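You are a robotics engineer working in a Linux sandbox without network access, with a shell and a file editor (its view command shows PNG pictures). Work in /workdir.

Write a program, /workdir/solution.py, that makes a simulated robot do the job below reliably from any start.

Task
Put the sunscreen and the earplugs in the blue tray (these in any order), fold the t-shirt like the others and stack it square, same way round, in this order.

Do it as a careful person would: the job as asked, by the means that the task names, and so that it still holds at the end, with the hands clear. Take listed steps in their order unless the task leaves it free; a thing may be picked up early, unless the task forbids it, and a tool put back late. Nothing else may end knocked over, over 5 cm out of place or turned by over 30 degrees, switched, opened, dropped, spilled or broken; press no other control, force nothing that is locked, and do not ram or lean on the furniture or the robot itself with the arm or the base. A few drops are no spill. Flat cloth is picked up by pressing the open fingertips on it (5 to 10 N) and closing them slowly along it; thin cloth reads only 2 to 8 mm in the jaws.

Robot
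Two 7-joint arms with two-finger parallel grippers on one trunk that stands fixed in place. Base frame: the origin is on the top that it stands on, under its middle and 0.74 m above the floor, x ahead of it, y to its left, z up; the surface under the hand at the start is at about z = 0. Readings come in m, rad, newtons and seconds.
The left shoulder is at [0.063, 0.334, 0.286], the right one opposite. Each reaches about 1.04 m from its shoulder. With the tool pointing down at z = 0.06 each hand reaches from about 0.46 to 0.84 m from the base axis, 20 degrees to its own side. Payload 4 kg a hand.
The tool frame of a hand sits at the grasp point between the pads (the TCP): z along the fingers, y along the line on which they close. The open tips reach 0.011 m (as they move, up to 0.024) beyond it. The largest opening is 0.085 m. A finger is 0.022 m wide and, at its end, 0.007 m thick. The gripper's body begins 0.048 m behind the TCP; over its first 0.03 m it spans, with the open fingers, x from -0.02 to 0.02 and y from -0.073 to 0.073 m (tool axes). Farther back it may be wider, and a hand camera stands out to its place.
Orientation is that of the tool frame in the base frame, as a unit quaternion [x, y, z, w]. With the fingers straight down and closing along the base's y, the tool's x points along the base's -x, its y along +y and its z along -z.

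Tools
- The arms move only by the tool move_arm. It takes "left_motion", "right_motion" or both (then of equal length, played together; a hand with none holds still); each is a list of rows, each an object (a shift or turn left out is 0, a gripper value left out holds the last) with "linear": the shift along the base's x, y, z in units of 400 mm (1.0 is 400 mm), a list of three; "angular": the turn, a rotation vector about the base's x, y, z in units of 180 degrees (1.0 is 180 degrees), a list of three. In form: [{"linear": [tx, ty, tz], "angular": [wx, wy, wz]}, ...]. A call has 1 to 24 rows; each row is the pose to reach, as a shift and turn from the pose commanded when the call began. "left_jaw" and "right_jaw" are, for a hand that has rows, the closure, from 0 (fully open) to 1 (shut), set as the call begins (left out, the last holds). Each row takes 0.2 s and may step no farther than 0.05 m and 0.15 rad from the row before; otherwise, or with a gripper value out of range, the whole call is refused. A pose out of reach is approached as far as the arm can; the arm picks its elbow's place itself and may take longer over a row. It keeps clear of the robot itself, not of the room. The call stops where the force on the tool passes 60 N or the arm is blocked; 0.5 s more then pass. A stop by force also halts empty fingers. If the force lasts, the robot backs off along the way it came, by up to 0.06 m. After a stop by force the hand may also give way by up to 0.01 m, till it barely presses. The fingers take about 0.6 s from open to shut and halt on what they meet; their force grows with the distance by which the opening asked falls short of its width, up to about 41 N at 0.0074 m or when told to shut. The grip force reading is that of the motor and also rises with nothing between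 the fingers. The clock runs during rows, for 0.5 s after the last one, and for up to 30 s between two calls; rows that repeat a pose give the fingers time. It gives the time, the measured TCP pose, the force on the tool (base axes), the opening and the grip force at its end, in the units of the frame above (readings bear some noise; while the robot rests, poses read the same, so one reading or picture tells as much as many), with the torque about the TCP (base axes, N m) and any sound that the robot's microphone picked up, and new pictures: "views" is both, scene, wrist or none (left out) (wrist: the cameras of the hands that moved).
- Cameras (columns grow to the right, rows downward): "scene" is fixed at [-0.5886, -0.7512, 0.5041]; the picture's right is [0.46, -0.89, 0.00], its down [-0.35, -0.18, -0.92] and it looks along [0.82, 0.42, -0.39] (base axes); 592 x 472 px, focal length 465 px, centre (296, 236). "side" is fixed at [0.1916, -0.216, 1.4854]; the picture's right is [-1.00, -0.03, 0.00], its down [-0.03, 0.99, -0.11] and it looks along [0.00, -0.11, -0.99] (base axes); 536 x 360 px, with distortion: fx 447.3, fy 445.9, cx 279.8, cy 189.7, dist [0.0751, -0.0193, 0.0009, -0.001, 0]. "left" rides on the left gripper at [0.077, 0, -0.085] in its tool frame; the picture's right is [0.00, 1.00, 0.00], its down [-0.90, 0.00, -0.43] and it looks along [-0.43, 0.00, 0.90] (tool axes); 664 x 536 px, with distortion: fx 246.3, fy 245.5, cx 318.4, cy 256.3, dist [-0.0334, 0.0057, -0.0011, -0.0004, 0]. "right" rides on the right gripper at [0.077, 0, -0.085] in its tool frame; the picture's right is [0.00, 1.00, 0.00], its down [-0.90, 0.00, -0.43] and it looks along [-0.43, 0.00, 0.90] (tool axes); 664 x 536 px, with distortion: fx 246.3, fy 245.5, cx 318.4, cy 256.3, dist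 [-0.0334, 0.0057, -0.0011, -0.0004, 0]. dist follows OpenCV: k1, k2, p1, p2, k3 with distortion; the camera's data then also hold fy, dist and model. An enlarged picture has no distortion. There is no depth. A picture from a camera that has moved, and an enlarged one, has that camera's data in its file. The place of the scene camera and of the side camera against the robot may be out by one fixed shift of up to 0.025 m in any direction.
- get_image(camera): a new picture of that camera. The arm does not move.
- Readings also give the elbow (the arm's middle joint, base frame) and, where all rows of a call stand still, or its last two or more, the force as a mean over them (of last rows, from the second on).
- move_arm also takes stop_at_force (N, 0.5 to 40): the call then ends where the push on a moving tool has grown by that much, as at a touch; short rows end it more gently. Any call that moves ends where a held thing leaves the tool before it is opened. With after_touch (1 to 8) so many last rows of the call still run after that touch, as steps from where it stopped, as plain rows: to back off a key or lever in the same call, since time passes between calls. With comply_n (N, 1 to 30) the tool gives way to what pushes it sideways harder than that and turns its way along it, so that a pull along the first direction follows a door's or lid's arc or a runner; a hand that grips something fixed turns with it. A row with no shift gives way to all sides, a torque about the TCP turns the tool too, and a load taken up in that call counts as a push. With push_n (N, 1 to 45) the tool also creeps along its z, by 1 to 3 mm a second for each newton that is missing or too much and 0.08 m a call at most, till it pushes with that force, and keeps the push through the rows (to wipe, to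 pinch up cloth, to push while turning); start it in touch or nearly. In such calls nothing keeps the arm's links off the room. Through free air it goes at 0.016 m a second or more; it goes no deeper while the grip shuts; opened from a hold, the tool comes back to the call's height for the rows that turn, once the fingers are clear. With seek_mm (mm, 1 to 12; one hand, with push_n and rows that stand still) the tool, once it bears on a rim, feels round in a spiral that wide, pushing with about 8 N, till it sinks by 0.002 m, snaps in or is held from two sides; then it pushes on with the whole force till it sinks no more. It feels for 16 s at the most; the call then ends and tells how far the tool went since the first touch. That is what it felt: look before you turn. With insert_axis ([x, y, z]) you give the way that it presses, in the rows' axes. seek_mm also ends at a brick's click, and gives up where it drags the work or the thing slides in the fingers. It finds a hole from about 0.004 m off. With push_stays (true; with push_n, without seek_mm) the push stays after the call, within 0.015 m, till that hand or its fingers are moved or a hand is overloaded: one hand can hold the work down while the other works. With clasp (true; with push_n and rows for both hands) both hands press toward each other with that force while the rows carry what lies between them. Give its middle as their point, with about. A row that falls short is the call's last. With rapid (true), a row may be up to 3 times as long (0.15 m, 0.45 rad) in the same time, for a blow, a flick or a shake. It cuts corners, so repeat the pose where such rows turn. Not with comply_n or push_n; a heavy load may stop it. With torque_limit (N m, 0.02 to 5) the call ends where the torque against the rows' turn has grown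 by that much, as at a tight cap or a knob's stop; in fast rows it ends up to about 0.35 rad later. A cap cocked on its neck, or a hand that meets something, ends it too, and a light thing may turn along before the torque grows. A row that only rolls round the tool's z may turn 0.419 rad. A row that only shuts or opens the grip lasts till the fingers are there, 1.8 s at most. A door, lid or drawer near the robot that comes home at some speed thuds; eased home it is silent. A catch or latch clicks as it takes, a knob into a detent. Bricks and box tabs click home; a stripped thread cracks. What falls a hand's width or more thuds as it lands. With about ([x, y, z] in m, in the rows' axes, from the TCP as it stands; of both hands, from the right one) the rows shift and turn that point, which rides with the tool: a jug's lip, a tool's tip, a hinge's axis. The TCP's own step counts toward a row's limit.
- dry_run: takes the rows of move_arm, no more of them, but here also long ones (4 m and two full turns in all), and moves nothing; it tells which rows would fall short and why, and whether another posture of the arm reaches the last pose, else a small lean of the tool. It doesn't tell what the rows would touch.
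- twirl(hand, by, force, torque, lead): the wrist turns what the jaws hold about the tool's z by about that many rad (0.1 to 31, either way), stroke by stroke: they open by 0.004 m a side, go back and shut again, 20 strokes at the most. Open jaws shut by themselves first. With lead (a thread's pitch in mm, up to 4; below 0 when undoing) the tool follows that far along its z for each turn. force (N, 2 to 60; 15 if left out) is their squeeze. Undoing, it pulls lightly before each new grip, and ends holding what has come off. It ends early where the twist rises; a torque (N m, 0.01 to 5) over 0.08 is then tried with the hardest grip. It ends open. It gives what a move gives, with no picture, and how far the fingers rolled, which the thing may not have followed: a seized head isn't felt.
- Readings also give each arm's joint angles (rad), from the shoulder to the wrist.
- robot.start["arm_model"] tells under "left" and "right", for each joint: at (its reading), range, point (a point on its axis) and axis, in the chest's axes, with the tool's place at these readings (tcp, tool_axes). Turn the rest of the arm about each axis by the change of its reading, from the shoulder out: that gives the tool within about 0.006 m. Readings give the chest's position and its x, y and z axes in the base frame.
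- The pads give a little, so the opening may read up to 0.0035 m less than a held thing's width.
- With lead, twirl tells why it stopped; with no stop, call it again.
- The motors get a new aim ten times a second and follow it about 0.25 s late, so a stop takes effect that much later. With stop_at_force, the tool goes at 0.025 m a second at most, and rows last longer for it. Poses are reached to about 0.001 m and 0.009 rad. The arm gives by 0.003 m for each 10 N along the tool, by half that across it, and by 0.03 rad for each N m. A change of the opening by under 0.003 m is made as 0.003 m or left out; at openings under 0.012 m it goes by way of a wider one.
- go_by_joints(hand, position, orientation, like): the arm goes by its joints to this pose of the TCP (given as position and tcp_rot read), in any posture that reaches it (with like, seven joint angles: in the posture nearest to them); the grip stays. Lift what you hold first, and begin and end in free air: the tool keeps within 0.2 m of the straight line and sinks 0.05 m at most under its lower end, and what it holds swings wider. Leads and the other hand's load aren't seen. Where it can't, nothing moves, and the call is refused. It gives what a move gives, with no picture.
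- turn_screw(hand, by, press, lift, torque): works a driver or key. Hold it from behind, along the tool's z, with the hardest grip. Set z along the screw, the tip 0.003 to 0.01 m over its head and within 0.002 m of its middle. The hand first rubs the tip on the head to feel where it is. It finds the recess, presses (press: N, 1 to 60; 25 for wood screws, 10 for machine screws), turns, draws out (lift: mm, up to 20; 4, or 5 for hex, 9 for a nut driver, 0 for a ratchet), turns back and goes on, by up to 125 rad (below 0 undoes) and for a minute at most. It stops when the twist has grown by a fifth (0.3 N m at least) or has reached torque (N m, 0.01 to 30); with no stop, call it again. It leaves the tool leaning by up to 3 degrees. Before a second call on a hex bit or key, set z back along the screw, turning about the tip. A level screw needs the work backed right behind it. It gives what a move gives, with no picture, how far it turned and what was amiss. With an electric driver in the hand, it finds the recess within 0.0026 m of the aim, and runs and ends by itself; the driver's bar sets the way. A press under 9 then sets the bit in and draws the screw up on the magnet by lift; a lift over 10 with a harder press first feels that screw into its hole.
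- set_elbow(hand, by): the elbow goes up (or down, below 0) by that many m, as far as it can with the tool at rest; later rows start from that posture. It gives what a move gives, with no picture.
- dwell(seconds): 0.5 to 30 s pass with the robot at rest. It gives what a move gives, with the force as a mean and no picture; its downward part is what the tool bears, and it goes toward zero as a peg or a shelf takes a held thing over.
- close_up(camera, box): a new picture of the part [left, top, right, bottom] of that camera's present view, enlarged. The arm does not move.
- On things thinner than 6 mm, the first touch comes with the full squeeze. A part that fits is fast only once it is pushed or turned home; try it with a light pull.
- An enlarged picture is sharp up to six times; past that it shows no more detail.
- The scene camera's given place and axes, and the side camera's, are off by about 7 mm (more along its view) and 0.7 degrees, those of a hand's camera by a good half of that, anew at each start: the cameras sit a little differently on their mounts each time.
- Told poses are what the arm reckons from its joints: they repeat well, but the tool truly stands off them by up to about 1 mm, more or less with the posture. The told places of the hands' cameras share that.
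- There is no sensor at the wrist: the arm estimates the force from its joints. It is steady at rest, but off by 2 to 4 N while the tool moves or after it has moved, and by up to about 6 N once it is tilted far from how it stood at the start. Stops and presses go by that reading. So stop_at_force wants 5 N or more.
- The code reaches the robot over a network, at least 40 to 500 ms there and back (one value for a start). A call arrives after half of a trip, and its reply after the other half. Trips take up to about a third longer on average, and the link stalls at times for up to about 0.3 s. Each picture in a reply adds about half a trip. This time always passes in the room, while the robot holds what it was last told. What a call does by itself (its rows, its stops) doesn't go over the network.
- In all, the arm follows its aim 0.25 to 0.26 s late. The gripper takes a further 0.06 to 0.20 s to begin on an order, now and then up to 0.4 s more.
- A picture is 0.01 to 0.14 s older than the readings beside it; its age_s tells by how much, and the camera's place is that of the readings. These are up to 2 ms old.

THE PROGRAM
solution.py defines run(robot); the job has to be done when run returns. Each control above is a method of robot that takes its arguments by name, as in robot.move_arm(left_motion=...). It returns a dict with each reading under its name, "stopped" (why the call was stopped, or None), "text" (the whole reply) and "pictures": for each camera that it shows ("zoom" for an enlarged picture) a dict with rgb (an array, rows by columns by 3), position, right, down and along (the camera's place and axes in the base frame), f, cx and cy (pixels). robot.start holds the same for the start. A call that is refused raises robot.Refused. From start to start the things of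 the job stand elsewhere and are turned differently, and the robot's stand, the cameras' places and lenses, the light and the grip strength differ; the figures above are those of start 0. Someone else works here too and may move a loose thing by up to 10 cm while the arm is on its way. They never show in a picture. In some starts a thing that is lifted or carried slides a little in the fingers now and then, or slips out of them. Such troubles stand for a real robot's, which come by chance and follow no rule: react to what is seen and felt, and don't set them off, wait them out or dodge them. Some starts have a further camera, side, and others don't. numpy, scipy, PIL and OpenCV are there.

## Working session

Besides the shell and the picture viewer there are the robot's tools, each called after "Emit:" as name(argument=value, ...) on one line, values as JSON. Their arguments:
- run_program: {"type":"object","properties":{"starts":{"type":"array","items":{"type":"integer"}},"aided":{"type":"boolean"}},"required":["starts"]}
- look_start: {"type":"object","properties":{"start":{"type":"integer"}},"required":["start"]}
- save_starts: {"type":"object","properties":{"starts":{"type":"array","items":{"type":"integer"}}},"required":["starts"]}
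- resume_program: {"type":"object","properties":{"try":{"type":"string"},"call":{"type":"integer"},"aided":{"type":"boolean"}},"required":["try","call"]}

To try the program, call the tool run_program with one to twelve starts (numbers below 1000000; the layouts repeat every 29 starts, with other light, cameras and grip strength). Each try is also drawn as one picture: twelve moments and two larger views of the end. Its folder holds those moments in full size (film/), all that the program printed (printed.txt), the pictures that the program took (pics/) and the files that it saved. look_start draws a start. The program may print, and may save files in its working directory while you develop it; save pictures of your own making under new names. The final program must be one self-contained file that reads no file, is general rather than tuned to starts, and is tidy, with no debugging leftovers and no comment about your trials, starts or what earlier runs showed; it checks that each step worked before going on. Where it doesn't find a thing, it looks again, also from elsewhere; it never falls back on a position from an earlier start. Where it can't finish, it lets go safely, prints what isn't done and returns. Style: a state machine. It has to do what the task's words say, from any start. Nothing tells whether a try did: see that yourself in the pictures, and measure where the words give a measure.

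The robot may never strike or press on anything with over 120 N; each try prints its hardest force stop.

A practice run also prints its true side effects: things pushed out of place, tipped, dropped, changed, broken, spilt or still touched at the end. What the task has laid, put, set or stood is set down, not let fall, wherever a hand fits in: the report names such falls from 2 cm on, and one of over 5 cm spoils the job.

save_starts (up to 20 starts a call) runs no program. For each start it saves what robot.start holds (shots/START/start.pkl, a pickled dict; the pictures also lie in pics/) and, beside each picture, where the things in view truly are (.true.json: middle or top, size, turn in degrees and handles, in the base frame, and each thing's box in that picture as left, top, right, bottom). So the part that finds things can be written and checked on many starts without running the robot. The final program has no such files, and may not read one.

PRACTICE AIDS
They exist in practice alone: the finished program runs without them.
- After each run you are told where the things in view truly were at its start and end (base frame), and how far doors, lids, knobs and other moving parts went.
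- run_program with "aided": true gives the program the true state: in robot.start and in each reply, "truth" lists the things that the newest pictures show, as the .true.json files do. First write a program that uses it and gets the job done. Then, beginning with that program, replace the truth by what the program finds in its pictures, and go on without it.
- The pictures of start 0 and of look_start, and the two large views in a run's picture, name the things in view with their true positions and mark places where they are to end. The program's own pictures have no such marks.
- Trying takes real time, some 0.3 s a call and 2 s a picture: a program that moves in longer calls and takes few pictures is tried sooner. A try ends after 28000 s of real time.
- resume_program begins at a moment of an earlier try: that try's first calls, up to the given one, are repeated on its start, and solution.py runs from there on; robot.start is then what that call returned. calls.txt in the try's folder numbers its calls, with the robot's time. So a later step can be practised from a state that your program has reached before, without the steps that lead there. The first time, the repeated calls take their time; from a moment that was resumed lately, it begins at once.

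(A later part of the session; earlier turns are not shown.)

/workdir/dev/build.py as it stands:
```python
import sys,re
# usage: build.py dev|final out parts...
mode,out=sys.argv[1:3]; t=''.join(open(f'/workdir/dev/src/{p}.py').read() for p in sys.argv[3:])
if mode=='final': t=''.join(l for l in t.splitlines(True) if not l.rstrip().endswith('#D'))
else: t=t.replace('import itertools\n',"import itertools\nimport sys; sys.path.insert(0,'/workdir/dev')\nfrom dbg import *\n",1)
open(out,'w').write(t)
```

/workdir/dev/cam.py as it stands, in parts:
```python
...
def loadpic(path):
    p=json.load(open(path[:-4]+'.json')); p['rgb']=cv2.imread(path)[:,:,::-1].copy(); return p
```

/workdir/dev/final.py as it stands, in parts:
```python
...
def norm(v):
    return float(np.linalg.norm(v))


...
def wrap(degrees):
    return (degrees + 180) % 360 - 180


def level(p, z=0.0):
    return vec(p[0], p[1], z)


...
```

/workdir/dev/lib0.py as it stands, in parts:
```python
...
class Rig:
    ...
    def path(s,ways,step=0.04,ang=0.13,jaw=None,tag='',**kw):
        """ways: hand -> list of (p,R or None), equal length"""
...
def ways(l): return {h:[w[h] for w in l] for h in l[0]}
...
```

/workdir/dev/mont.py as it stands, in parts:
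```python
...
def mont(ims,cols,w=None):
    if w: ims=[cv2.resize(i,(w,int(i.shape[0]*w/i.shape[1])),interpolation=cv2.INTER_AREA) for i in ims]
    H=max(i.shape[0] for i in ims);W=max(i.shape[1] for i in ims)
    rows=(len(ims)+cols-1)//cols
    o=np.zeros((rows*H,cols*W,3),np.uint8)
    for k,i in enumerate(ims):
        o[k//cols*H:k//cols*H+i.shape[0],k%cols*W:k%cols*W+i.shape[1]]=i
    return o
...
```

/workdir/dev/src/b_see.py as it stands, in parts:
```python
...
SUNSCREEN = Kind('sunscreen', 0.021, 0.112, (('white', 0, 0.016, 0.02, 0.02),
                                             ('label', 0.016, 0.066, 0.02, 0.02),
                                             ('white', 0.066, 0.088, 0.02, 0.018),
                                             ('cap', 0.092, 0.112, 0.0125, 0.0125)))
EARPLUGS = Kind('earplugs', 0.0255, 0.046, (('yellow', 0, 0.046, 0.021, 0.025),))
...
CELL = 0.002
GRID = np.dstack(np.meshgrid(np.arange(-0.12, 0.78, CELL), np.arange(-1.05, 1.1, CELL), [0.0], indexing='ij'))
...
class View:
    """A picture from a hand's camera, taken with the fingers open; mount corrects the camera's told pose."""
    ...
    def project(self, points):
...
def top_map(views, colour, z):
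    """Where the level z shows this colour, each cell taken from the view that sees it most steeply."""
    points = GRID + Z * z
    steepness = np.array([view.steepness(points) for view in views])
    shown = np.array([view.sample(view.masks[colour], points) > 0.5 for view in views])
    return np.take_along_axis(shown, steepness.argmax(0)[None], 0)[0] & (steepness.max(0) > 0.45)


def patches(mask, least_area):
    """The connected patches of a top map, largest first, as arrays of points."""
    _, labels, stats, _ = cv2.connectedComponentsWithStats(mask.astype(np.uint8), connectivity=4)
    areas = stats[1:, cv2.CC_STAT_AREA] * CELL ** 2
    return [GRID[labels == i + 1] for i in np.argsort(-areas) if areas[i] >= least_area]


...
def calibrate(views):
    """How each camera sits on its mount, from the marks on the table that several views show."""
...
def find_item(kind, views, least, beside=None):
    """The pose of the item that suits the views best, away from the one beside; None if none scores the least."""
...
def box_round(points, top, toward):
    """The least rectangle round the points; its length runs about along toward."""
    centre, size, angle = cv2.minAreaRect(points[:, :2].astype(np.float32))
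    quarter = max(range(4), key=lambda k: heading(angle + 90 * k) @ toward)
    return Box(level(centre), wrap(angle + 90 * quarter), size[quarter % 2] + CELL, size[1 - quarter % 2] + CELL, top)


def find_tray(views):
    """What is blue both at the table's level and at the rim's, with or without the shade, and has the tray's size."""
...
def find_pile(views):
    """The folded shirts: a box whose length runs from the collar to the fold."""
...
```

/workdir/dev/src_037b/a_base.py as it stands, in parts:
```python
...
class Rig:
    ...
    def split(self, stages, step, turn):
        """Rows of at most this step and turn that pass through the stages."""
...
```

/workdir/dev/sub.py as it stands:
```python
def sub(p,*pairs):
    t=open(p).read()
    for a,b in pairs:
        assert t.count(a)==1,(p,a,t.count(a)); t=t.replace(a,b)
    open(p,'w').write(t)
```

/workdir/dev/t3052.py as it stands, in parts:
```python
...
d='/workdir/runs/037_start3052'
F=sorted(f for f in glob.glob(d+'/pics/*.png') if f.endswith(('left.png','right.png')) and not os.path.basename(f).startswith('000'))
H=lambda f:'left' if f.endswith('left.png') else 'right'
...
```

```bash
cd /workdir/dev; python build.py final final.py a_base b_see c_plan d_job; python lint.py final.py; awk 'length>120' final.py; cp final.py ../solution.py; cp final.py final_038.py; rm -rf src_038; cp -r src src_038; python -c "import sys; sys.path.insert(0,'/workdir'); import solution; print('ok')"; diff final_037.py final.py
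```

```text
unused globals ['run']
Trouble unused methods []
Hopeless unused methods []
Rig unused methods []
Kind unused methods []
Item unused methods []
Box unused methods []
View unused methods []
Shirt unused methods []
Strip unused methods []
Job unused methods []
unused attrs set()
long [(750, 121)]
1264 lines ["        print('Trouble: %s.' % why)", "            print('Trouble: %s.' % refusal)", "        print('Not done: %s.' % '; '.join(undone) if undone else 'Done.')"]
                ways.append((300 * norm(level(spot - wish)) + 0.1 * abs(turn - wrap(swing)) + 1500 * tight, turn, poses))
ok
253a254
> TRAY_SIZE = 0.225, 0.177
341c342
<                       'tray': (hue > 200) & (hue < 240) & (saturation > 0.27) & (value > 0.1),
---
>                       'dim blue': (hue > 200) & (hue < 240) & (saturation > 0.27) & (value > 0.1),
519,526c520,527
<     """What is blue, in light or shade, both at the table's level and at the rim's."""
<     for points in patches(closed(top_map(views, 'tray', 0.0) & top_map(views, 'tray', 0.038), 9), 0.018):
<         tray = box_round(points, 0.04, X)
<         if tray.width > tray.length:
<             tray = box_round(points, 0.04, Y)
<         if 0.19 < tray.length < 0.26 and 0.14 < tray.width < 0.21:
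<             return tray
<     return None
---
>     """What is blue both at the table's level and at the rim's, with or without the shade, and has the tray's size."""
>     def misfit(box):
>         return norm(vec(box.length, box.width) - TRAY_SIZE)
> 
>     maps = [top_map(views, colour, 0.0) & top_map(views, colour, 0.038) for colour in ('blue', 'dim blue')]
>     boxes = [box_round(points, 0.04, toward) for blue in maps for points in patches(closed(blue, 9), 0.018)
>              for toward in (X, Y)]
>     return min((box for box in boxes if misfit(box) < 0.035), key=misfit, default=None)
679a681
> TRAY_SPOTS = {'sunscreen': (-0.055, -0.02), 'earplugs': (0.055, 0.0)}
726,728c728,730
< def places(hand, item, grip, tray, wish, obstacles):
<     """Ways to set the item down in the tray as it lay, best first: (cost, turn, poses, joints)."""
<     point, rot = grip
---
> def places(hand, item, grip, tray, obstacles):
>     """Ways to set the item down in the tray as it lay, leaving room for the other, best first: (cost, turn, poses)."""
>     (point, rot), (a, b, radius) = grip, item.capsule()
731c733,750
<     ways = itertools.product((-0.055, -0.03, 0.03, 0.055), (-0.025, 0, 0.025), range(-165, 166, 15))
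---
>     wishes = {name: tray.point(*spot) for name, spot in TRAY_SPOTS.items()}
>     wish = wishes.pop(item.kind.name)
>     spare = [(spot, spot + Z * tray.top, 0.04) for spot in wishes.values()]
>     along, across = vec(tray.length, tray.width) / 2 - radius - 0.015
>     spots = [tray.point(u, v, height) for u in np.linspace(-along, along, 9) for v in np.linspace(-across, across, 7)]
>     ways = []
>     for turn in range(-165, 166, 15):
>         body, turned = about_z(turn).apply([a - point, (a + b) / 2 - point, b - point]), about_z(turn) * rot
>         for spot in spots:
>             balls = np.c_[body + spot, [radius] * 3]
>             gap = clearance(balls, obstacles)
>             if tray.room(balls).min() < radius + 0.014 or gap < -0.008:
>                 continue
>             poses = [(level(spot, HOVER), turned)] + approach(spot, turned)[1:]
>             room = hand_room(poses, obstacles + tray.rim(), 2 * item.kind.radius + 0.018)
>             tight = max(0.022 - room, 0) + max(0.015 - gap, 0) + max(-clearance(balls, spare), 0)
>             if room > 0.006:
>                 ways.append((300 * norm(level(spot - wish)) + 0.1 * abs(turn - wrap(swing)) + 1500 * tight, turn, poses))
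733,742c752,753
<     for along, across, turn in ways:
<         spot = tray.point(along, across, height)
<         a, b, radius = item.capsule()
<         ends = about_z(turn).apply([a - point, (a + b) / 2 - point, b - point]) + spot
<         if (min(tray.room(end) for end in ends) < radius + 0.014
<                 or clearance(np.c_[ends, [radius] * 3], obstacles) < 0.015):
<             continue
<         poses = [(level(spot, HOVER), about_z(turn) * rot)] + approach(spot, about_z(turn) * rot)[1:]
<         room = hand_room(poses, obstacles + tray.rim(), 2 * item.kind.radius + 0.018)
<         joints = clear_posture(hand, poses, obstacles) if room > 0.006 else None
---
>     for cost, turn, poses in sorted(ways, key=lambda way: way[0]):
>         joints = clear_posture(hand, poses, obstacles) if len(found) < 120 else None
744,745c755
<             strain = 0.1 * abs(turn - wrap(swing)) + 4 * abs(joints[4]) + 3 * abs(joints[6])
<             found.append((300 * norm(level(spot - wish)) + strain + 1500 * max(0.022 - room, 0), turn, poses, joints))
---
>             found.append((cost + 4 * abs(joints[4]) + 3 * abs(joints[6]), turn, poses))
798d807
< TRAY_SPOTS = {'sunscreen': (-0.055, -0.02), 'earplugs': (0.055, 0.0)}
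895c904
<         rig, wish = self.rig, self.tray.point(*TRAY_SPOTS[item.kind.name])
---
>         rig = self.rig
901c910
<                 spots = places(hand, item, grip[-1], self.tray, wish, obstacles)
---
>                 spots = places(hand, item, grip[-1], self.tray, obstacles)
905c914
<                 for _, turn, place, _ in spots[:30:3]:
---
>                 for _, turn, place in spots[:100:10]:
```

```bash
cd /workdir/dev; python - <<'EOF'
from sub import sub
sub('src/c_plan.py',
("""            if room > 0.006:
                ways.append((300 * norm(level(spot - wish)) + 0.1 * abs(turn - wrap(swing)) + 1500 * tight, turn, poses))
""","""            cost = 300 * norm(level(spot - wish)) + 0.1 * abs(turn - wrap(swing)) + 1500 * tight
            if room > 0.006:
                ways.append((cost, turn, poses))
"""))
EOF
python build.py final final.py a_base b_see c_plan d_job; python lint.py final.py | tail -3; cp final.py ../solution.py; cp final.py final_038.py; rm -rf src_038; cp -r src src_038; python build.py dev m.py a_base b_see c_plan d_job; python tplace.py | tail -4
```

```text
unused attrs set()
long []
1265 lines ["        print('Trouble: %s.' % why)", "            print('Trouble: %s.' % refusal)", "        print('Not done: %s.' % '; '.join(undone) if undone else 'Done.')"]
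blocked (0.408, -0.69) -157 0.5s (92, [(22, [0.069, 0.0], 90), (24, [0.069, -0.015], 90)]) old 0 []
blocked (0.441, -0.678) 0 0.3s (34, [(72, [0.034, 0.045], 0), (73, [0.051, -0.045], 15)]) old 0 []
blocked (0.441, -0.678) 35 0.3s (40, [(42, [0.051, -0.045], 15), (43, [0.051, -0.03], 45)]) old 0 []
blocked (0.441, -0.678) 90 0.3s (108, [(11, [0.069, 0.0], 90), (18, [0.069, 0.015], 90)]) old 0 []
```

Emit:
run_program(starts=[3052,3063,3064,3065,3066,3067,3068,3069,3070,3071,3072,3073])

```text
start 3052: the program ran to its end; ended at 411 s after 175 calls; force stops 0; side effects: none; picture: runs/038_start3052/film.png
truly, at the start (base frame, m): sunscreen middle [0.125, -0.085, 0.056], turned 172.0 degrees; blue tray top [0.44, -0.68, 0.004], turned 90.0 degrees; earplugs middle [0.071, -0.534, 0.023], turned 156.0 degrees; orange t-shirt middle [0.417, -0.202, 0.011], its own corners (two of the hem, then the upper outer ends) [[0.656, -0.476, 0.002], [0.614, 0.0, 0.002], [0.287, 0.16, 0.009], [0.347, -0.528, 0.001]], the middle of its top edge [0.218, -0.176, 0.002], 66% lying open; padlock middle [0.08, -0.42, 0.008], turned -93.0 degrees
truly, at the end (base frame, m): sunscreen middle [0.385, -0.695, 0.06], turned 53.0 degrees; blue tray top [0.44, -0.68, 0.004], turned 90.0 degrees; earplugs middle [0.493, -0.68, 0.027], turned -144.0 degrees; orange t-shirt middle [0.404, 0.368, 0.053], its own corners (two of the hem, then the upper outer ends) [[0.287, 0.278, 0.045], [0.29, 0.386, 0.047], [0.316, 0.362, 0.051], [0.325, 0.355, 0.054]], the middle of its top edge [0.225, 0.342, 0.041], 30% lying open; folded orange t-shirt middle [0.378, 0.365, 0.029], turned 100.0 degrees; folded orange t-shirt middle [0.382, 0.372, 0.01], turned 97.0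 degrees; blue tray middle [0.44, -0.68, 0.02], turned 90.0 degrees; padlock middle [0.08, -0.42, 0.008], turned -93.0 degrees
Done.

start 3063: the program ran to its end; ended at 391 s after 185 calls; force stops 0; side effects: none; picture: runs/038_start3063/film.png
truly, at the start (base frame, m): sunscreen middle [0.153, 0.155, 0.056], turned 80.0 degrees; blue tray top [0.44, -0.33, 0.004], turned 90.0 degrees; earplugs middle [0.081, 0.061, 0.023], turned -14.0 degrees; orange t-shirt middle [0.404, 0.13, 0.011], its own corners (two of the hem, then the upper outer ends) [[0.638, -0.149, 0.002], [0.606, 0.328, 0.001], [0.282, 0.495, 0.009], [0.328, -0.194, 0.001]], the middle of its top edge [0.207, 0.16, 0.002], 65% lying open; blue tray middle [0.44, -0.33, 0.02], turned 90.0 degrees
truly, at the end (base frame, m): sunscreen middle [0.387, -0.343, 0.06], turned 5.0 degrees; blue tray top [0.44, -0.33, 0.004], turned 90.0 degrees; earplugs middle [0.492, -0.327, 0.027], turned -89.0 degrees; orange t-shirt middle [0.433, 0.707, 0.052], its own corners (two of the hem, then the upper outer ends) [[0.288, 0.666, 0.045], [0.32, 0.797, 0.043], [0.353, 0.739, 0.051], [0.317, 0.701, 0.067]], the middle of its top edge [0.255, 0.755, 0.041], 29% lying open; blue tray middle [0.44, -0.33, 0.02], turned 90.0 degrees
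Done.

start 3064: the program ran to its end; ended at 470 s after 201 calls; force stops 0; side effects: none; picture: runs/038_start3064/film.png
truly, at the start (base frame, m): sunscreen middle [0.114, 0.041, 0.056], turned 114.0 degrees; blue tray top [0.44, -0.43, 0.004], turned 90.0 degrees; earplugs middle [-0.006, -0.23, 0.023], turned -112.0 degrees; orange t-shirt middle [0.413, 0.034, 0.011], its own corners (two of the hem, then the upper outer ends) [[0.65, -0.242, 0.002], [0.612, 0.234, 0.001], [0.286, 0.397, 0.009], [0.34, -0.291, 0.001]], the middle of its top edge [0.215, 0.062, 0.002], 65% lying open; blue tray middle [0.44, -0.43, 0.02], turned 90.0 degrees
truly, at the end (base frame, m): sunscreen middle [0.385, -0.449, 0.06], turned 24.0 degrees; blue tray top [0.44, -0.43, 0.004], turned 90.0 degrees; earplugs middle [0.488, -0.428, 0.027], turned 98.0 degrees; orange t-shirt middle [0.464, 0.597, 0.052], its own corners (two of the hem, then the upper outer ends) [[0.331, 0.535, 0.049], [0.334, 0.668, 0.043], [0.372, 0.613, 0.045], [0.357, 0.562, 0.061]], the middle of its top edge [0.278, 0.614, 0.041], 28% lying open; blue tray middle [0.44, -0.43, 0.02], turned 90.0 degrees; folded orange t-shirt middle [0.44, 0.595, 0.029], turned 86.0 degrees; folded orange t-shirt middle [0.445, 0.596, 0.01], turned 84.0 degrees
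Done.

start 3065: the program ran to its end; ended at 456 s after 210 calls; force stops 0; side effects: none; picture: runs/038_start3065/film.png
truly, at the start (base frame, m): sunscreen middle [0.04, 0.106, 0.056], turned 115.0 degrees; blue tray top [0.44, -0.33, 0.004], turned 90.0 degrees; earplugs middle [0.01, -0.218, 0.023], turned -114.0 degrees; orange t-shirt middle [0.415, 0.121, 0.011], its own corners (two of the hem, then the upper outer ends) [[0.664, -0.144, 0.002], [0.604, 0.329, 0.001], [0.272, 0.478, 0.009], [0.357, -0.207, 0.001]], the middle of its top edge [0.216, 0.139, 0.002], 66% lying open; blue tray middle [0.44, -0.33, 0.02], turned 90.0 degrees
truly, at the end (base frame, m): sunscreen middle [0.385, -0.344, 0.06], turned 24.0 degrees; blue tray top [0.44, -0.33, 0.004], turned 90.0 degrees; earplugs middle [0.471, -0.329, 0.027], turned 171.0 degrees; orange t-shirt middle [0.406, 0.728, 0.053], its own corners (two of the hem, then the upper outer ends) [[0.292, 0.675, 0.047], [0.284, 0.794, 0.044], [0.321, 0.729, 0.053], [0.295, 0.688, 0.061]], the middle of its top edge [0.223, 0.734, 0.041], 29% lying open; blue tray middle [0.44, -0.33, 0.02], turned 90.0 degrees
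Done.

start 3066: the program ran to its end; ended at 438 s after 186 calls; force stops 0; side effects: none; picture: runs/038_start3066/film.png
truly, at the start (base frame, m): sunscreen middle [0.046, 0.141, 0.056], turned -161.0 degrees; blue tray top [0.44, -0.33, 0.004], turned 90.0 degrees; earplugs middle [0.191, -0.084, 0.023], turned 29.0 degrees; orange t-shirt middle [0.43, 0.137, 0.011], its own corners (two of the hem, then the upper outer ends) [[0.659, -0.146, 0.002], [0.635, 0.331, 0.001], [0.315, 0.504, 0.009], [0.348, -0.185, 0.001]], the middle of its top edge [0.233, 0.171, 0.002], 65% lying open; blue tray middle [0.44, -0.33, 0.02], turned 90.0 degrees
truly, at the end (base frame, m): sunscreen middle [0.385, -0.346, 0.06], turned 109.0 degrees; blue tray top [0.44, -0.33, 0.004], turned 90.0 degrees; earplugs middle [0.492, -0.33, 0.027], turned -31.0 degrees; orange t-shirt middle [0.402, 0.737, 0.052], its own corners (two of the hem, then the upper outer ends) [[0.307, 0.621, 0.052], [0.252, 0.757, 0.043], [0.309, 0.721, 0.047], [0.31, 0.674, 0.061]], the middle of its top edge [0.222, 0.696, 0.041], 29% lying open; blue tray middle [0.44, -0.33, 0.02], turned 90.0 degrees
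Done.

start 3067: the program ran to its end; ended at 407 s after 186 calls; force stops 0; side effects: none; picture: runs/038_start3067/film.png
truly, at the start (base frame, m): sunscreen middle [0.168, 0.048, 0.056], turned 58.0 degrees; blue tray top [0.44, -0.33, 0.004], turned 90.0 degrees; earplugs middle [0.092, -0.216, 0.023], turned 7.0 degrees; orange t-shirt middle [0.384, 0.135, 0.011], its own corners (two of the hem, then the upper outer ends) [[0.628, -0.135, 0.002], [0.577, 0.34, 0.001], [0.248, 0.494, 0.009], [0.32, -0.192, 0.001]], the middle of its top edge [0.185, 0.157, 0.002], 65% lying open; blue tray middle [0.44, -0.33, 0.02], turned 90.0 degrees
truly, at the end (base frame, m): sunscreen middle [0.385, -0.344, 0.06], turned -13.0 degrees; blue tray top [0.44, -0.33, 0.004], turned 90.0 degrees; earplugs middle [0.489, -0.327, 0.027], turned -68.0 degrees; orange t-shirt middle [0.418, 0.719, 0.053], its own corners (two of the hem, then the upper outer ends) [[0.294, 0.627, 0.045], [0.3, 0.779, 0.042], [0.324, 0.724, 0.05], [0.317, 0.683, 0.048]], the middle of its top edge [0.23, 0.703, 0.041], 30% lying open; blue tray middle [0.44, -0.33, 0.02], turned 90.0 degrees
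Done.

start 3068: the program ran to its end; ended at 421 s after 217 calls; force stops 0; side effects: none; picture: runs/038_start3068/film.png
truly, at the start (base frame, m): sunscreen middle [0.008, 0.213, 0.056], turned 94.0 degrees; blue tray top [0.44, -0.33, 0.004], turned 90.0 degrees; earplugs middle [0.233, -0.234, 0.023], turned 128.0 degrees; orange t-shirt middle [0.434, 0.14, 0.011], its own corners (two of the hem, then the upper outer ends) [[0.662, -0.144, 0.002], [0.64, 0.333, 0.001], [0.32, 0.507, 0.009], [0.351, -0.182, 0.001]], the middle of its top edge [0.238, 0.174, 0.002], 65% lying open; blue tray middle [0.44, -0.33, 0.02], turned 90.0 degrees
truly, at the end (base frame, m): sunscreen middle [0.404, -0.329, 0.025], turned -14.0 degrees; blue tray top [0.44, -0.33, 0.004], turned 90.0 degrees; earplugs middle [0.492, -0.33, 0.027], turned 98.0 degrees; orange t-shirt middle [0.427, 0.727, 0.053], its own corners (two of the hem, then the upper outer ends) [[0.318, 0.614, 0.045], [0.288, 0.743, 0.048], [0.324, 0.698, 0.051], [0.329, 0.679, 0.065]], the middle of its top edge [0.251, 0.688, 0.041], 29% lying open; blue tray middle [0.44, -0.33, 0.02], turned 90.0 degrees
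Trouble: a move ended early: stopped in row 5 (right hand): the held thing left the tool; the commanded pose is now the measured one.
Done.

start 3069: the program ran to its end; ended at 435 s after 193 calls; force stops 0; side effects: none; picture: runs/038_start3069/film.png
truly, at the start (base frame, m): sunscreen middle [0.132, 0.031, 0.056], turned -141.0 degrees; blue tray top [0.44, -0.33, 0.004], turned 90.0 degrees; earplugs middle [0.065, -0.187, 0.023], turned 146.0 degrees; orange t-shirt middle [0.39, 0.13, 0.011], its own corners (two of the hem, then the upper outer ends) [[0.626, -0.147, 0.002], [0.589, 0.329, 0.001], [0.264, 0.493, 0.009], [0.317, -0.195, 0.001]], the middle of its top edge [0.192, 0.158, 0.002], 65% lying open; blue tray middle [0.44, -0.33, 0.02], turned 90.0 degrees
truly, at the end (base frame, m): sunscreen middle [0.386, -0.345, 0.06], turned 144.0 degrees; blue tray top [0.44, -0.33, 0.004], turned 90.0 degrees; earplugs middle [0.491, -0.329, 0.027], turned 86.0 degrees; orange t-shirt middle [0.494, 0.691, 0.053], its own corners (two of the hem, then the upper outer ends) [[0.352, 0.596, 0.045], [0.366, 0.751, 0.044], [0.383, 0.683, 0.046], [0.405, 0.665, 0.058]], the middle of its top edge [0.313, 0.686, 0.041], 29% lying open; blue tray middle [0.44, -0.33, 0.02], turned 90.0 degrees
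Done.

start 3070: the program ran to its end; ended at 422 s after 199 calls; force stops 0; side effects: none; picture: runs/038_start3070/film.png
truly, at the start (base frame, m): sunscreen middle [0.072, -0.633, 0.056], turned -28.0 degrees; blue tray top [0.39, -0.78, 0.004], turned 90.0 degrees; earplugs middle [0.072, -0.723, 0.023], turned 24.0 degrees; orange t-shirt middle [0.375, -0.318, 0.011], its own corners (two of the hem, then the upper outer ends) [[0.613, -0.593, 0.002], [0.573, -0.117, 0.001], [0.246, 0.044, 0.009], [0.304, -0.644, 0.001]], the middle of its top edge [0.177, -0.292, 0.002], 65% lying open; blue tray middle [0.39, -0.78, 0.02], turned 90.0 degrees; folded orange t-shirt middle [0.338, 0.236, 0.029], turned 95.0 degrees; folded orange t-shirt middle [0.343, 0.242, 0.01], turned 92.0 degrees
truly, at the end (base frame, m): sunscreen middle [0.337, -0.797, 0.06], turned 2.0 degrees; blue tray top [0.39, -0.78, 0.004], turned 90.0 degrees; earplugs middle [0.44, -0.779, 0.027], turned 85.0 degrees; orange t-shirt middle [0.368, 0.241, 0.053], its own corners (two of the hem, then the upper outer ends) [[0.245, 0.167, 0.047], [0.248, 0.268, 0.045], [0.285, 0.226, 0.057], [0.271, 0.237, 0.069]], the middle of its top edge [0.193, 0.21, 0.041], 28% lying open; folded orange t-shirt middle [0.339, 0.236, 0.029], turned 95.0 degrees; folded orange t-shirt middle [0.343, 0.242, 0.01], turned 92.0 degrees; blue tray middle [0.39, -0.78, 0.02], turned 90.0 degrees; padlock middle [0.03, -0.52, 0.008], turned -93.0 degrees
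Done.

start 3071: the program ran to its end; ended at 352 s after 176 calls; force stops 0; side effects: none; picture: runs/038_start3071/film.png
truly, at the start (base frame, m): sunscreen middle [0.118, -0.224, 0.056], turned -114.0 degrees; blue tray top [0.44, -0.68, 0.004], turned 90.0 degrees; earplugs middle [0.074, -0.638, 0.023], turned -88.0 degrees; orange t-shirt middle [0.417, -0.229, 0.011], its own corners (two of the hem, then the upper outer ends) [[0.654, -0.505, 0.002], [0.616, -0.029, 0.001], [0.29, 0.134, 0.009], [0.344, -0.554, 0.001]], the middle of its top edge [0.219, -0.201, 0.002], 66% lying open; blue tray middle [0.44, -0.68, 0.02], turned 90.0 degrees
truly, at the end (base frame, m): sunscreen middle [0.384, -0.696, 0.06], turned 141.0 degrees; blue tray top [0.44, -0.68, 0.004], turned 90.0 degrees; earplugs middle [0.489, -0.68, 0.027], turned -28.0 degrees; orange t-shirt middle [0.388, 0.379, 0.053], its own corners (two of the hem, then the upper outer ends) [[0.244, 0.336, 0.044], [0.292, 0.452, 0.046], [0.289, 0.43, 0.056], [0.286, 0.379, 0.049]], the middle of its top edge [0.212, 0.424, 0.041], 30% lying open; folded orange t-shirt middle [0.361, 0.383, 0.029], turned 76.0 degrees; folded orange t-shirt middle [0.367, 0.388, 0.01], turned 74.0 degrees; blue tray middle [0.44, -0.68, 0.02], turned 90.0 degrees; padlock middle [0.08, -0.42, 0.008], turned -93.0 degrees
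Done.

start 3072: the program ran to its end; ended at 754 s after 270 calls; force stops 0; side effects: none; picture: runs/038_start3072/film.png
truly, at the start (base frame, m): sunscreen middle [0.138, 0.008, 0.056], turned -165.0 degrees; blue tray top [0.44, -0.33, 0.004], turned 90.0 degrees; earplugs middle [0.127, -0.202, 0.023], turned 132.0 degrees; orange t-shirt middle [0.406, 0.122, 0.011], its own corners (two of the hem, then the upper outer ends) [[0.65, -0.147, 0.002], [0.599, 0.327, 0.001], [0.269, 0.481, 0.009], [0.342, -0.205, 0.001]], the middle of its top edge [0.207, 0.144, 0.002], 65% lying open; blue tray middle [0.44, -0.33, 0.02], turned 90.0 degrees
truly, at the end (base frame, m): sunscreen middle [0.138, 0.008, 0.056], turned -165.0 degrees; blue tray top [0.44, -0.33, 0.004], turned 90.0 degrees; earplugs middle [0.127, -0.202, 0.023], turned 132.0 degrees; orange t-shirt middle [0.406, 0.122, 0.011], its own corners (two of the hem, then the upper outer ends) [[0.65, -0.147, 0.002], [0.599, 0.327, 0.001], [0.269, 0.481, 0.009], [0.342, -0.205, 0.001]], the middle of its top edge [0.207, 0.144, 0.002], 65% lying open; blue tray middle [0.44, -0.33, 0.02], turned 90.0 degrees; padlock middle [0.08, -0.07, 0.008], turned -93.0 degrees
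Trouble: not found: pile.
Trouble: not found: pile.
Trouble: not found: pile.
Trouble: not found: pile.
Trouble: not found: pile.
Trouble: not found: pile.
Trouble: not found: pile.
Trouble: not found: pile.
Trouble: not found: pile.
Not done: sunscreen not in the tray; earplugs not in the tray; the t-shirt is not folded and stacked.

start 3073: the program ran to its end; ended at 414 s after 193 calls; force stops 0; side effects: none; picture: runs/038_start3073/film.png
truly, at the start (base frame, m): sunscreen middle [0.161, 0.175, 0.056], turned 118.0 degrees; blue tray top [0.44, -0.33, 0.004], turned 90.0 degrees; earplugs middle [0.108, -0.205, 0.023], turned -32.0 degrees; orange t-shirt middle [0.395, 0.132, 0.011], its own corners (two of the hem, then the upper outer ends) [[0.619, -0.155, 0.002], [0.604, 0.322, 0.001], [0.286, 0.5, 0.009], [0.308, -0.189, 0.001]], the middle of its top edge [0.199, 0.169, 0.002], 65% lying open; blue tray middle [0.44, -0.33, 0.02], turned 90.0 degrees
truly, at the end (base frame, m): sunscreen middle [0.384, -0.345, 0.06], turned 43.0 degrees; blue tray top [0.44, -0.33, 0.004], turned 90.0 degrees; earplugs middle [0.488, -0.328, 0.027], turned -107.0 degrees; orange t-shirt middle [0.408, 0.712, 0.053], its own corners (two of the hem, then the upper outer ends) [[0.298, 0.624, 0.056], [0.273, 0.763, 0.044], [0.303, 0.703, 0.043], [0.305, 0.688, 0.066]], the middle of its top edge [0.225, 0.693, 0.041], 28% lying open; blue tray middle [0.44, -0.33, 0.02], turned 90.0 degrees
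Done.
```

```bash
cd /workdir/dev; python fv.py 038 4 0.0012 last 2>&1 | tail -14; cp o.png stacks038.png; grep -n "def find_pile" -B32 -A32 src/b_see.py
```

```text
3052 pile [0.353 0.285] stack [0.367 0.304] over [9, 12] collar end 1 top 0.036 pattern off [8. 2.] -0.5 home 0mm 0deg
3063 pile [0.355 0.286] stack [0.366 0.298] over [8, 6] collar end 2 top 0.036 pattern off [6. 8.] -0.5 home 12mm -4deg
3064 pile [0.354 0.284] stack [0.366 0.281] over [0, 1] collar end 1 top 0.036 pattern off [ 8. 12.] 1.0 home 6mm 0deg
3065 pile [0.355 0.286] stack [0.368 0.285] over [-3, 3] collar end 4 top 0.034 pattern off [8. 8.] 1.0 home 4mm 0deg
3066 pile [0.356 0.287] stack [0.367 0.3  ] over [9, 6] collar end -1 top 0.034 pattern off [10. 14.] 0.5 home 6mm 1deg
3067 pile [0.355 0.286] stack [0.363 0.301] over [7, 10] collar end 9 top 0.034 pattern off [4. 2.] 2.0 home 11mm -3deg
3068 pile [0.355 0.285] stack [0.363 0.3  ] over [11, 9] collar end 2 top 0.034 pattern off [12. 11.] 2.5 home 3mm -0deg
3069 pile [0.356 0.286] stack [0.37  0.293] over [8, 8] collar end -1 top 0.034 pattern off [12.  2.] 2.0 home 8mm 0deg
3070 pile [0.356 0.288] stack [0.368 0.292] over [4, 8] collar end 2 top 0.034 pattern off [10.  5.] 4.0 home 0mm 0deg
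3071 pile [0.355 0.287] stack [0.368 0.305] over [7, 12] collar end 3 top 0.036 pattern off [8. 6.] 1.0 home 0mm 0deg
3073 pile [0.354 0.285] stack [0.364 0.294] over [7, 3] collar end 5 top 0.036 pattern off [6. 4.] 1.0 home 9mm -2deg
295-    return min((box for box in boxes if misfit(box) < 0.035), key=misfit, default=None)
296-
297-
298-def corners_of(points, tolerance):
299-    """The sides of the points' convex outline, as pairs of corners."""
300-    hull = cv2.approxPolyDP(cv2.convexHull(points[:, :2].astype(np.float32)), tolerance, True)[:, 0]
301-    return [(level(a), level(b)) for a, b in zip(hull, np.roll(hull, 1, axis=0))]
302-
303-
304-def find_collar(points, toward):
305-    """Midway between the collar's tips, at the end of the cloth that lies toward this side; None if they don't show."""
306-    found = []
307-    for a, b in corners_of(points, 0.0025):
308-        along, middle = unit(b - a), (a + b) / 2
309-        if 0.11 < norm(b - a) < 0.19 and abs(along @ toward) < 0.3 and middle @ toward > (points @ toward).max() - 0.03:
310-            offsets = points - middle
311-            if np.linalg.norm(offsets[np.abs(offsets @ along) < 0.03], axis=1).min() > 0.005:
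312-                found.append(middle)
313-    return min(found, key=lambda middle: abs(np.cross(toward, middle - points.mean(0))[2]), default=None)
314-
315-
316-def cloth_level(views, points):
317-    """The height at which the views agree on the pattern of the cloth at these points."""
318-    def discord(z):
319-        raised = points[None] + Z * z
320-        seen = np.array([view.steepness(raised)[0] > 0.6 for view in views])
321-        shown = np.array([view.sample(view.masks['orange'], raised)[0] for view in views])
322-        mean = (shown * seen).sum(0) / np.maximum(seen.sum(0), 1)
323-        return ((shown - mean) ** 2 * seen).sum() / max(np.maximum(seen.sum(0) - 1, 0).sum(), 1)
324-    return min(np.arange(0.006, 0.12, 0.002), key=discord)
325-
326-
327:def find_pile(views):
328-    """The folded shirts: a box whose length runs from the collar to the fold."""
329-    for points in patches(top_map(views, 'orange', 0.03), 0.04):
330-        rough = box_round(points, 0.03, X)
331-        if 0.3 < rough.length < 0.45 and 0.22 < rough.width < 0.35:
332-            top = cloth_level(views, GRID[::3, ::3][rough.room(GRID[::3, ::3]) > 0.012])
333-            return folded_at(views, rough, top)
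334-    return None
335-
336-
337-def cloth_at(views, rough, top):
338-    """The orange points of the folded cloth that lies about at rough, at this height."""
339-    near = [p for p in patches(top_map(views, 'orange', top), 0.0002) if rough.room(p.mean(0)) > -0.01]
340-    return np.concatenate(near + [np.empty((0, 3))])
341-
342-
343-def folded_at(views, rough, top):
344-    points = cloth_at(views, rough, top)
345-    return box_round(points, top, heading(rough.yaw)) if len(points) else None
346-
347-
348-def overhang(view, pile, side):
349-    """How far cloth hangs over this side of the pile, and where along it the largest bulge lies."""
350-    along, across = pile.local(cloth_at([view], pile, pile.top + 0.006)).T
351-    if not len(along):
352-        raise Trouble('the pile is not where it should be')
353-    beyond = side * across - pile.width / 2
354-    bulge = (beyond > beyond.max() - 0.006) & (np.abs(along - along[beyond.argmax()]) < 0.08)
355-    return beyond.max(), along[bulge].mean()
356-
357-
358-def pattern_on(view, box, margin):
359-    """Where the box's top and a margin round it show orange; the rows follow its length."""
```

View /workdir/dev/stacks038.png

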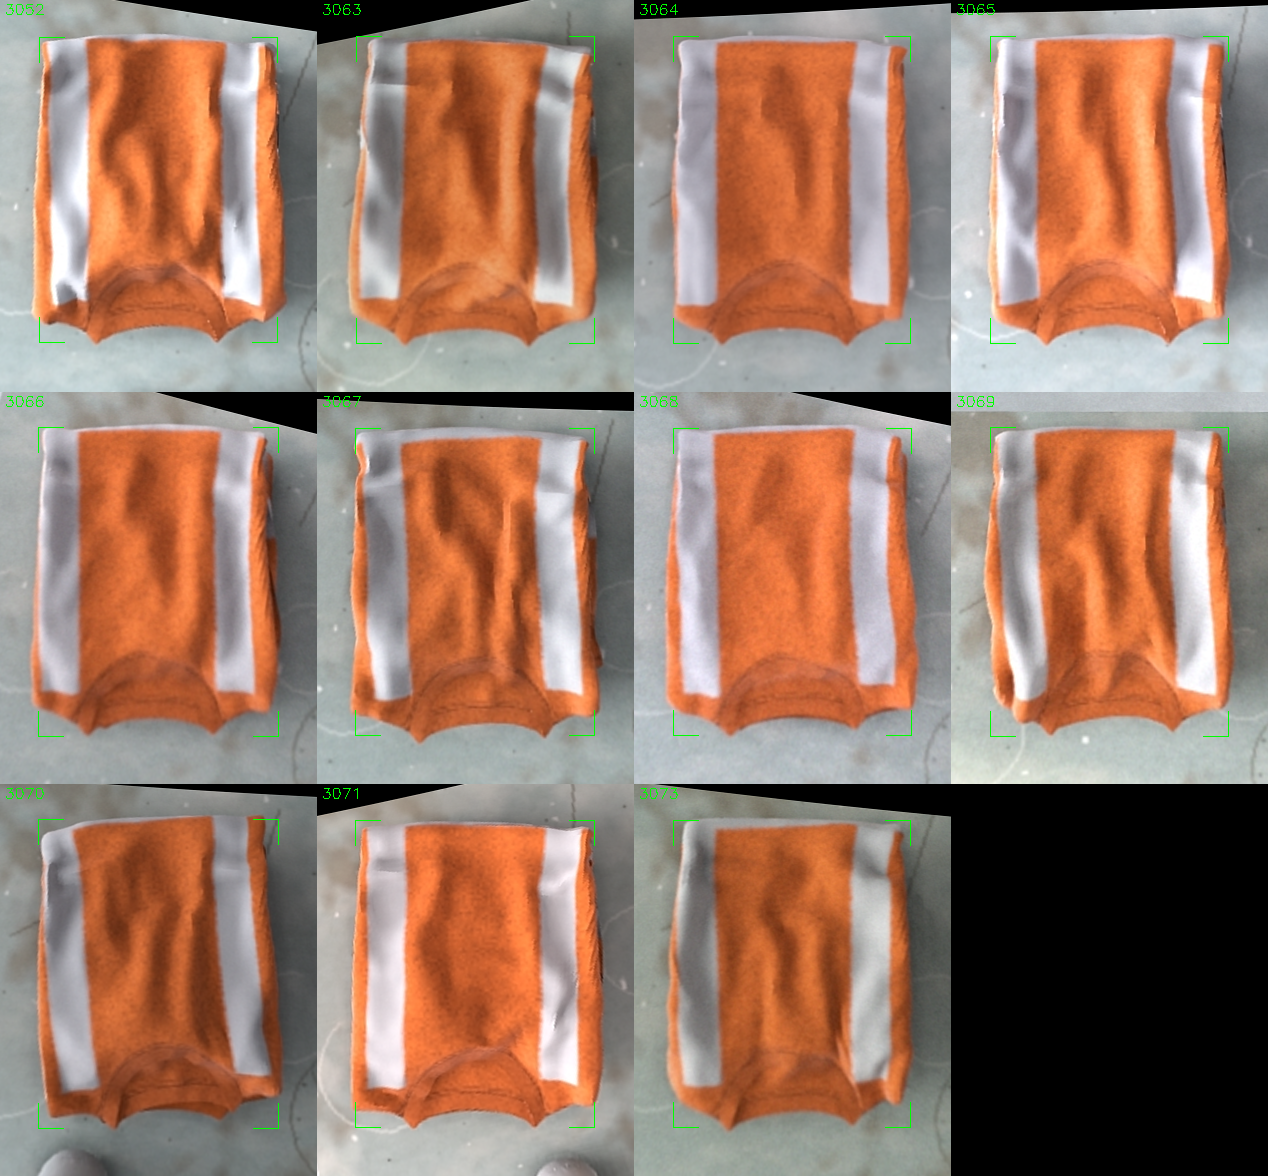

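```bash
cd /workdir/dev; cat > t3072.py <<'EOF'
import sys,glob,os; sys.path.insert(0,'/workdir/dev')
import m,cam; from m import *; from mont import mont
m.note=lambda *a: None
d='/workdir/runs/038_start3072'
F=sorted((f for f in glob.glob(d+'/pics/*.png') if f.endswith(('left.png','right.png')) and not os.path.basename(f).startswith('000')),key=lambda f:int(os.path.basename(f).split('_')[0]))
H=lambda f:'left' if f.endswith('left.png') else 'right'
V=[View(H(f),cam.loadpic(f),np.zeros(6)) for f in F[:8]]; M=calibrate(V); ims=[]
for lo,hi in ((0,8),(0,16)):
    V=[View(H(f),cam.loadpic(f),M[H(f)]) for f in F[lo:hi]]
    mask=top_map(V,'orange',0.03)
    print(lo,hi,[(round(len(p)*CELL**2,4),np.round([*box_round(p,0.04,X).centre[:2],box_round(p,0.04,X).length,box_round(p,0.04,X).width],3)) for p in patches(mask,0.002)], find_pile(V))
    ims.append(cv2.resize(np.dstack([(mask*255).astype(np.uint8)]*3)[:,500:1075][::-1,::-1],(575,450)))
P=GRID[:,500:1075][::-1,::-1]
v=V[0]; ims.append(cv2.remap(v.rgb[:,:,::-1].copy(),v.project(P+Z*0.03),None,cv2.INTER_LINEAR))
ims.append(cv2.resize(v.rgb[:,:,::-1],(575,450)))
cv2.imwrite('o.png',mont(ims,2))
EOF
python t3072.py
```

```text
0 8 [(0.0699, array([0.325, 0.033, 0.252, 0.515])), (0.0495, array([0.578, 0.088, 0.121, 0.488])), (0.0288, array([0.416, 0.719, 0.357, 0.248])), (0.0246, array([0.316, 0.34 , 0.156, 0.264])), (0.0152, array([0.477, 0.111, 0.048, 0.491]))] None
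0 16 [(0.07, array([0.325, 0.033, 0.252, 0.515])), (0.0407, array([0.581, 0.089, 0.124, 0.49 ])), (0.0246, array([0.316, 0.34 , 0.156, 0.264])), (0.0146, array([0.477, 0.111, 0.048, 0.491])), (0.0103, array([0.476, 0.765, 0.226, 0.103])), (0.0076, array([0.293, 0.688, 0.106, 0.241]))] None
```

View /workdir/dev/o.png

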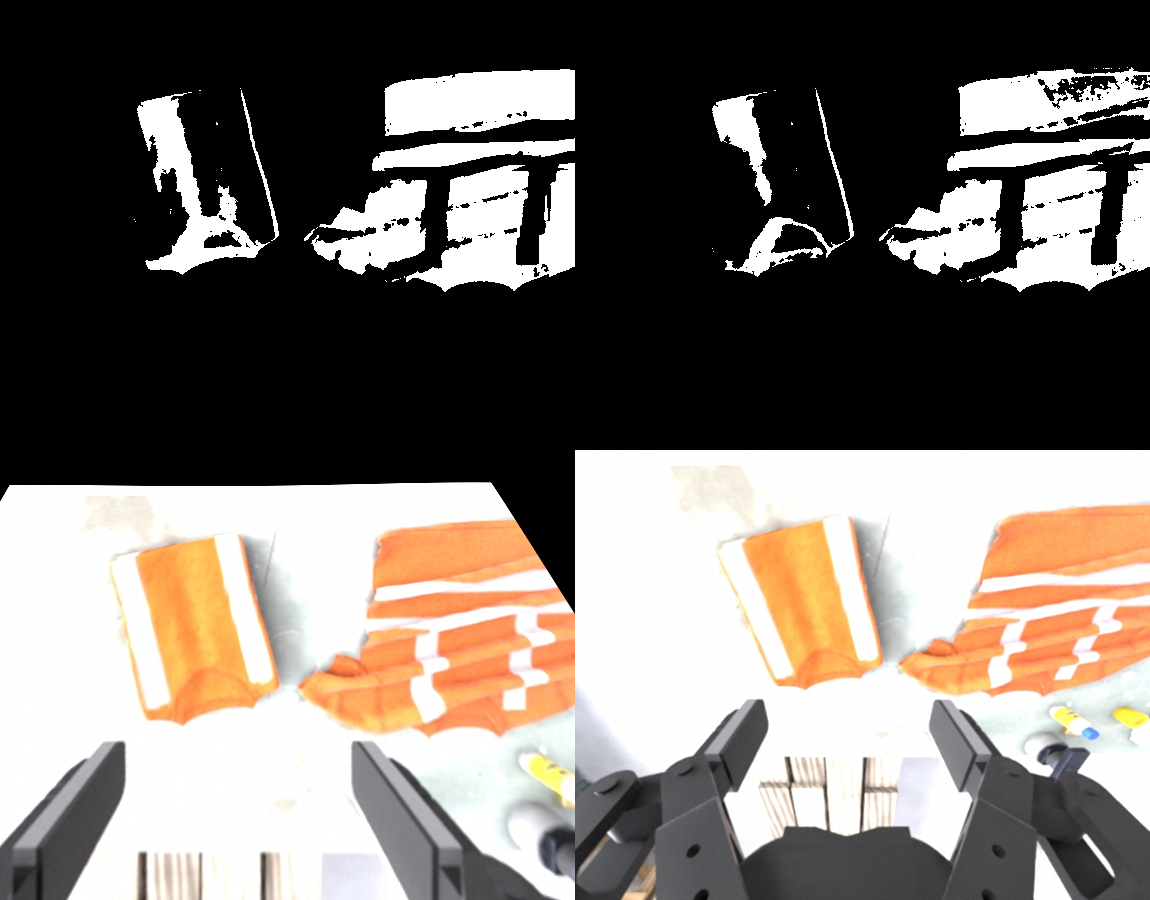

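```bash
cd /workdir/dev; cat > t3072b.py <<'EOF'
import sys,glob,os; sys.path.insert(0,'/workdir/dev')
import m,cam; from m import *; from mont import mont
d='/workdir/runs/038_start3072'
F=sorted((f for f in glob.glob(d+'/pics/*.png') if f.endswith(('left.png','right.png')) and not os.path.basename(f).startswith('000')),key=lambda f:int(os.path.basename(f).split('_')[0]))
H=lambda f:'left' if f.endswith('left.png') else 'right'
m.note=print
V=[View(H(f),cam.loadpic(f),np.zeros(6)) for f in F[:8]]; M=calibrate(V)
v=V[0]; hsv=cv2.cvtColor(v.rgb.astype(np.float32)/255,cv2.COLOR_RGB2HSV)
pc=lambda a:np.round(np.percentile(a,[1,10,50,90,99]),2)
for name,sl in (('pile mid',np.s_[120:260,240:280]),('pile right',np.s_[150:260,300:355]),('pile left edge',np.s_[130:270,170:235]),('label',np.s_[300:335,545:590]),('ear',np.s_[305:340,620:664])):
    p=hsv[sl].reshape(-1,3); c=v.rgb[sl].reshape(-1,3); k=(p[:,1]>0.2)&(p[:,0]<80); print(name,k.sum(),'h',pc(p[k,0]),'s',pc(p[k,1]),'R',pc(c[k,0]),'G',pc(c[k,1]))
print(v.rgb[200,195:225]); print(v.rgb[200,315:350])
V=[View(H(f),cam.loadpic(f),M[H(f)]) for f in F[:8]]
s=find_item(SUNSCREEN,V,0.6); e=find_item(EARPLUGS,V,0.6,s); print(find_tray(V))
cv2.imwrite('o.png',mont([cv2.resize(v.rgb[:,:,::-1],(332,268)) for v in V],4))
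EOF
python t3072b.py; grep -n "'orange'" src/*.py
```

```text
calibrate 254 [0.63 1.68] [ 0.3  0.9  2.4 -0.6 -0.4  0.1  1.   0.3 -0.5 -0.   0.1  0.6]
pile mid 5457 h [21.31 26.97 34.24 39.75 42.42] s [0.47 0.62 0.66 0.72 0.73] R [251. 253. 255. 255. 255.] G [135. 153. 182. 201. 212.]
pile right 2647 h [14.12 21.37 33.14 37.85 45.53] s [0.22 0.36 0.64 0.68 0.69] R [157. 241. 254. 255. 255.] G [122. 155. 181. 210. 239.]
pile left edge 2219 h [25.93 28.12 31.96 43.48 52.64] s [0.21 0.28 0.66 0.71 0.72] R [244. 249. 254. 255. 255.] G [154.  161.  178.  231.2 246. ]
label 455 h [44.28 50.24 60.   60.41 60.84] s [0.2  0.26 0.45 0.57 0.6 ] R [170.08 219.4  254.   255.   255.  ] G [155.54 209.4  253.   255.   255.  ]
ear 743 h [48.34 50.19 59.45 60.   60.63] s [0.22 0.33 0.65 0.73 0.76] R [197. 228. 254. 255. 255.] G [184.42 210.   253.   255.   255.  ]
[[255 233 199]
 [255 226 174]
 [250 214 148]
 [245 210 142]
 [247 221 165]
 [255 246 209]
 [255 255 240]
 [255 255 251]
 [255 255 255]
 [255 255 255]
 [255 255 255]
 [255 255 255]
 [255 255 255]
 [255 255 255]
 [255 255 255]
 [254 253 252]
 [255 255 255]
 [255 255 254]
 [255 254 255]
 [254 255 255]
 [253 254 254]
 [254 254 254]
 [253 253 252]
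 [255 255 255]
 [253 253 253]
 [253 253 253]
 [255 255 255]
 [255 255 255]
 [255 255 255]
 [255 255 253]]
[[255 254 217]
 [255 255 242]
 [254 254 249]
 [254 255 254]
 [254 254 254]
 [254 254 255]
 [253 253 255]
 [253 253 255]
 [254 255 255]
 [254 254 254]
 [255 255 255]
 [254 255 255]
 [255 255 255]
 [255 255 255]
 [255 254 254]
 [255 254 255]
 [255 255 255]
 [255 255 255]
 [255 255 255]
 [255 255 254]
 [255 255 254]
 [255 255 255]
 [255 255 255]
 [255 255 250]
 [255 254 233]
 [255 234 195]
 [254 207 152]
 [253 182 118]
 [247 159  96]
 [240 148  97]
 [213 140 107]
 [169 129 114]
 [142 128 124]
 [134 131 131]
 [135 135 134]]
item sunscreen [([0.136, 0.006, 0.056], np.True_, 0.86), ([0.137, 0.006, 0.056], np.True_, 0.86), ([0.376, 0.866, 0.021], 100, 0.52), ([0.383, 0.867, 0.025], 80, 0.53)]
item earplugs [([0.124, -0.204, 0.022], np.True_, 0.92), ([0.125, -0.203, 0.023], np.True_, 0.92), ([0.124, -0.204, 0.026], 57, 0.83), ([0.123, -0.205, 0.025], 54, 0.84)]
Box(centre=array([ 0.43899995, -0.32900003,  0.        ]), yaw=0.0, length=0.2199999351501465, width=0.16799996387958527, top=0.04)
src/b_see.py:102:        self.masks = {'orange': ((hue < 33) | (hue > 350)) & (saturation > 0.46) & (value > 0.13),
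src/b_see.py:321:        shown = np.array([view.sample(view.masks['orange'], raised)[0] for view in views])
src/b_see.py:329:    for points in patches(top_map(views, 'orange', 0.03), 0.04):
src/b_see.py:339:    near = [p for p in patches(top_map(views, 'orange', top), 0.0002) if rough.room(p.mean(0)) > -0.01]
src/b_see.py:362:    return view.sample(view.masks['orange'], box.point(along[:, None, None], across[None, :, None], box.top))
src/b_see.py:380:    orange = top_map(views, 'orange', 0.002) & (pile.room(GRID) < -0.025)
```

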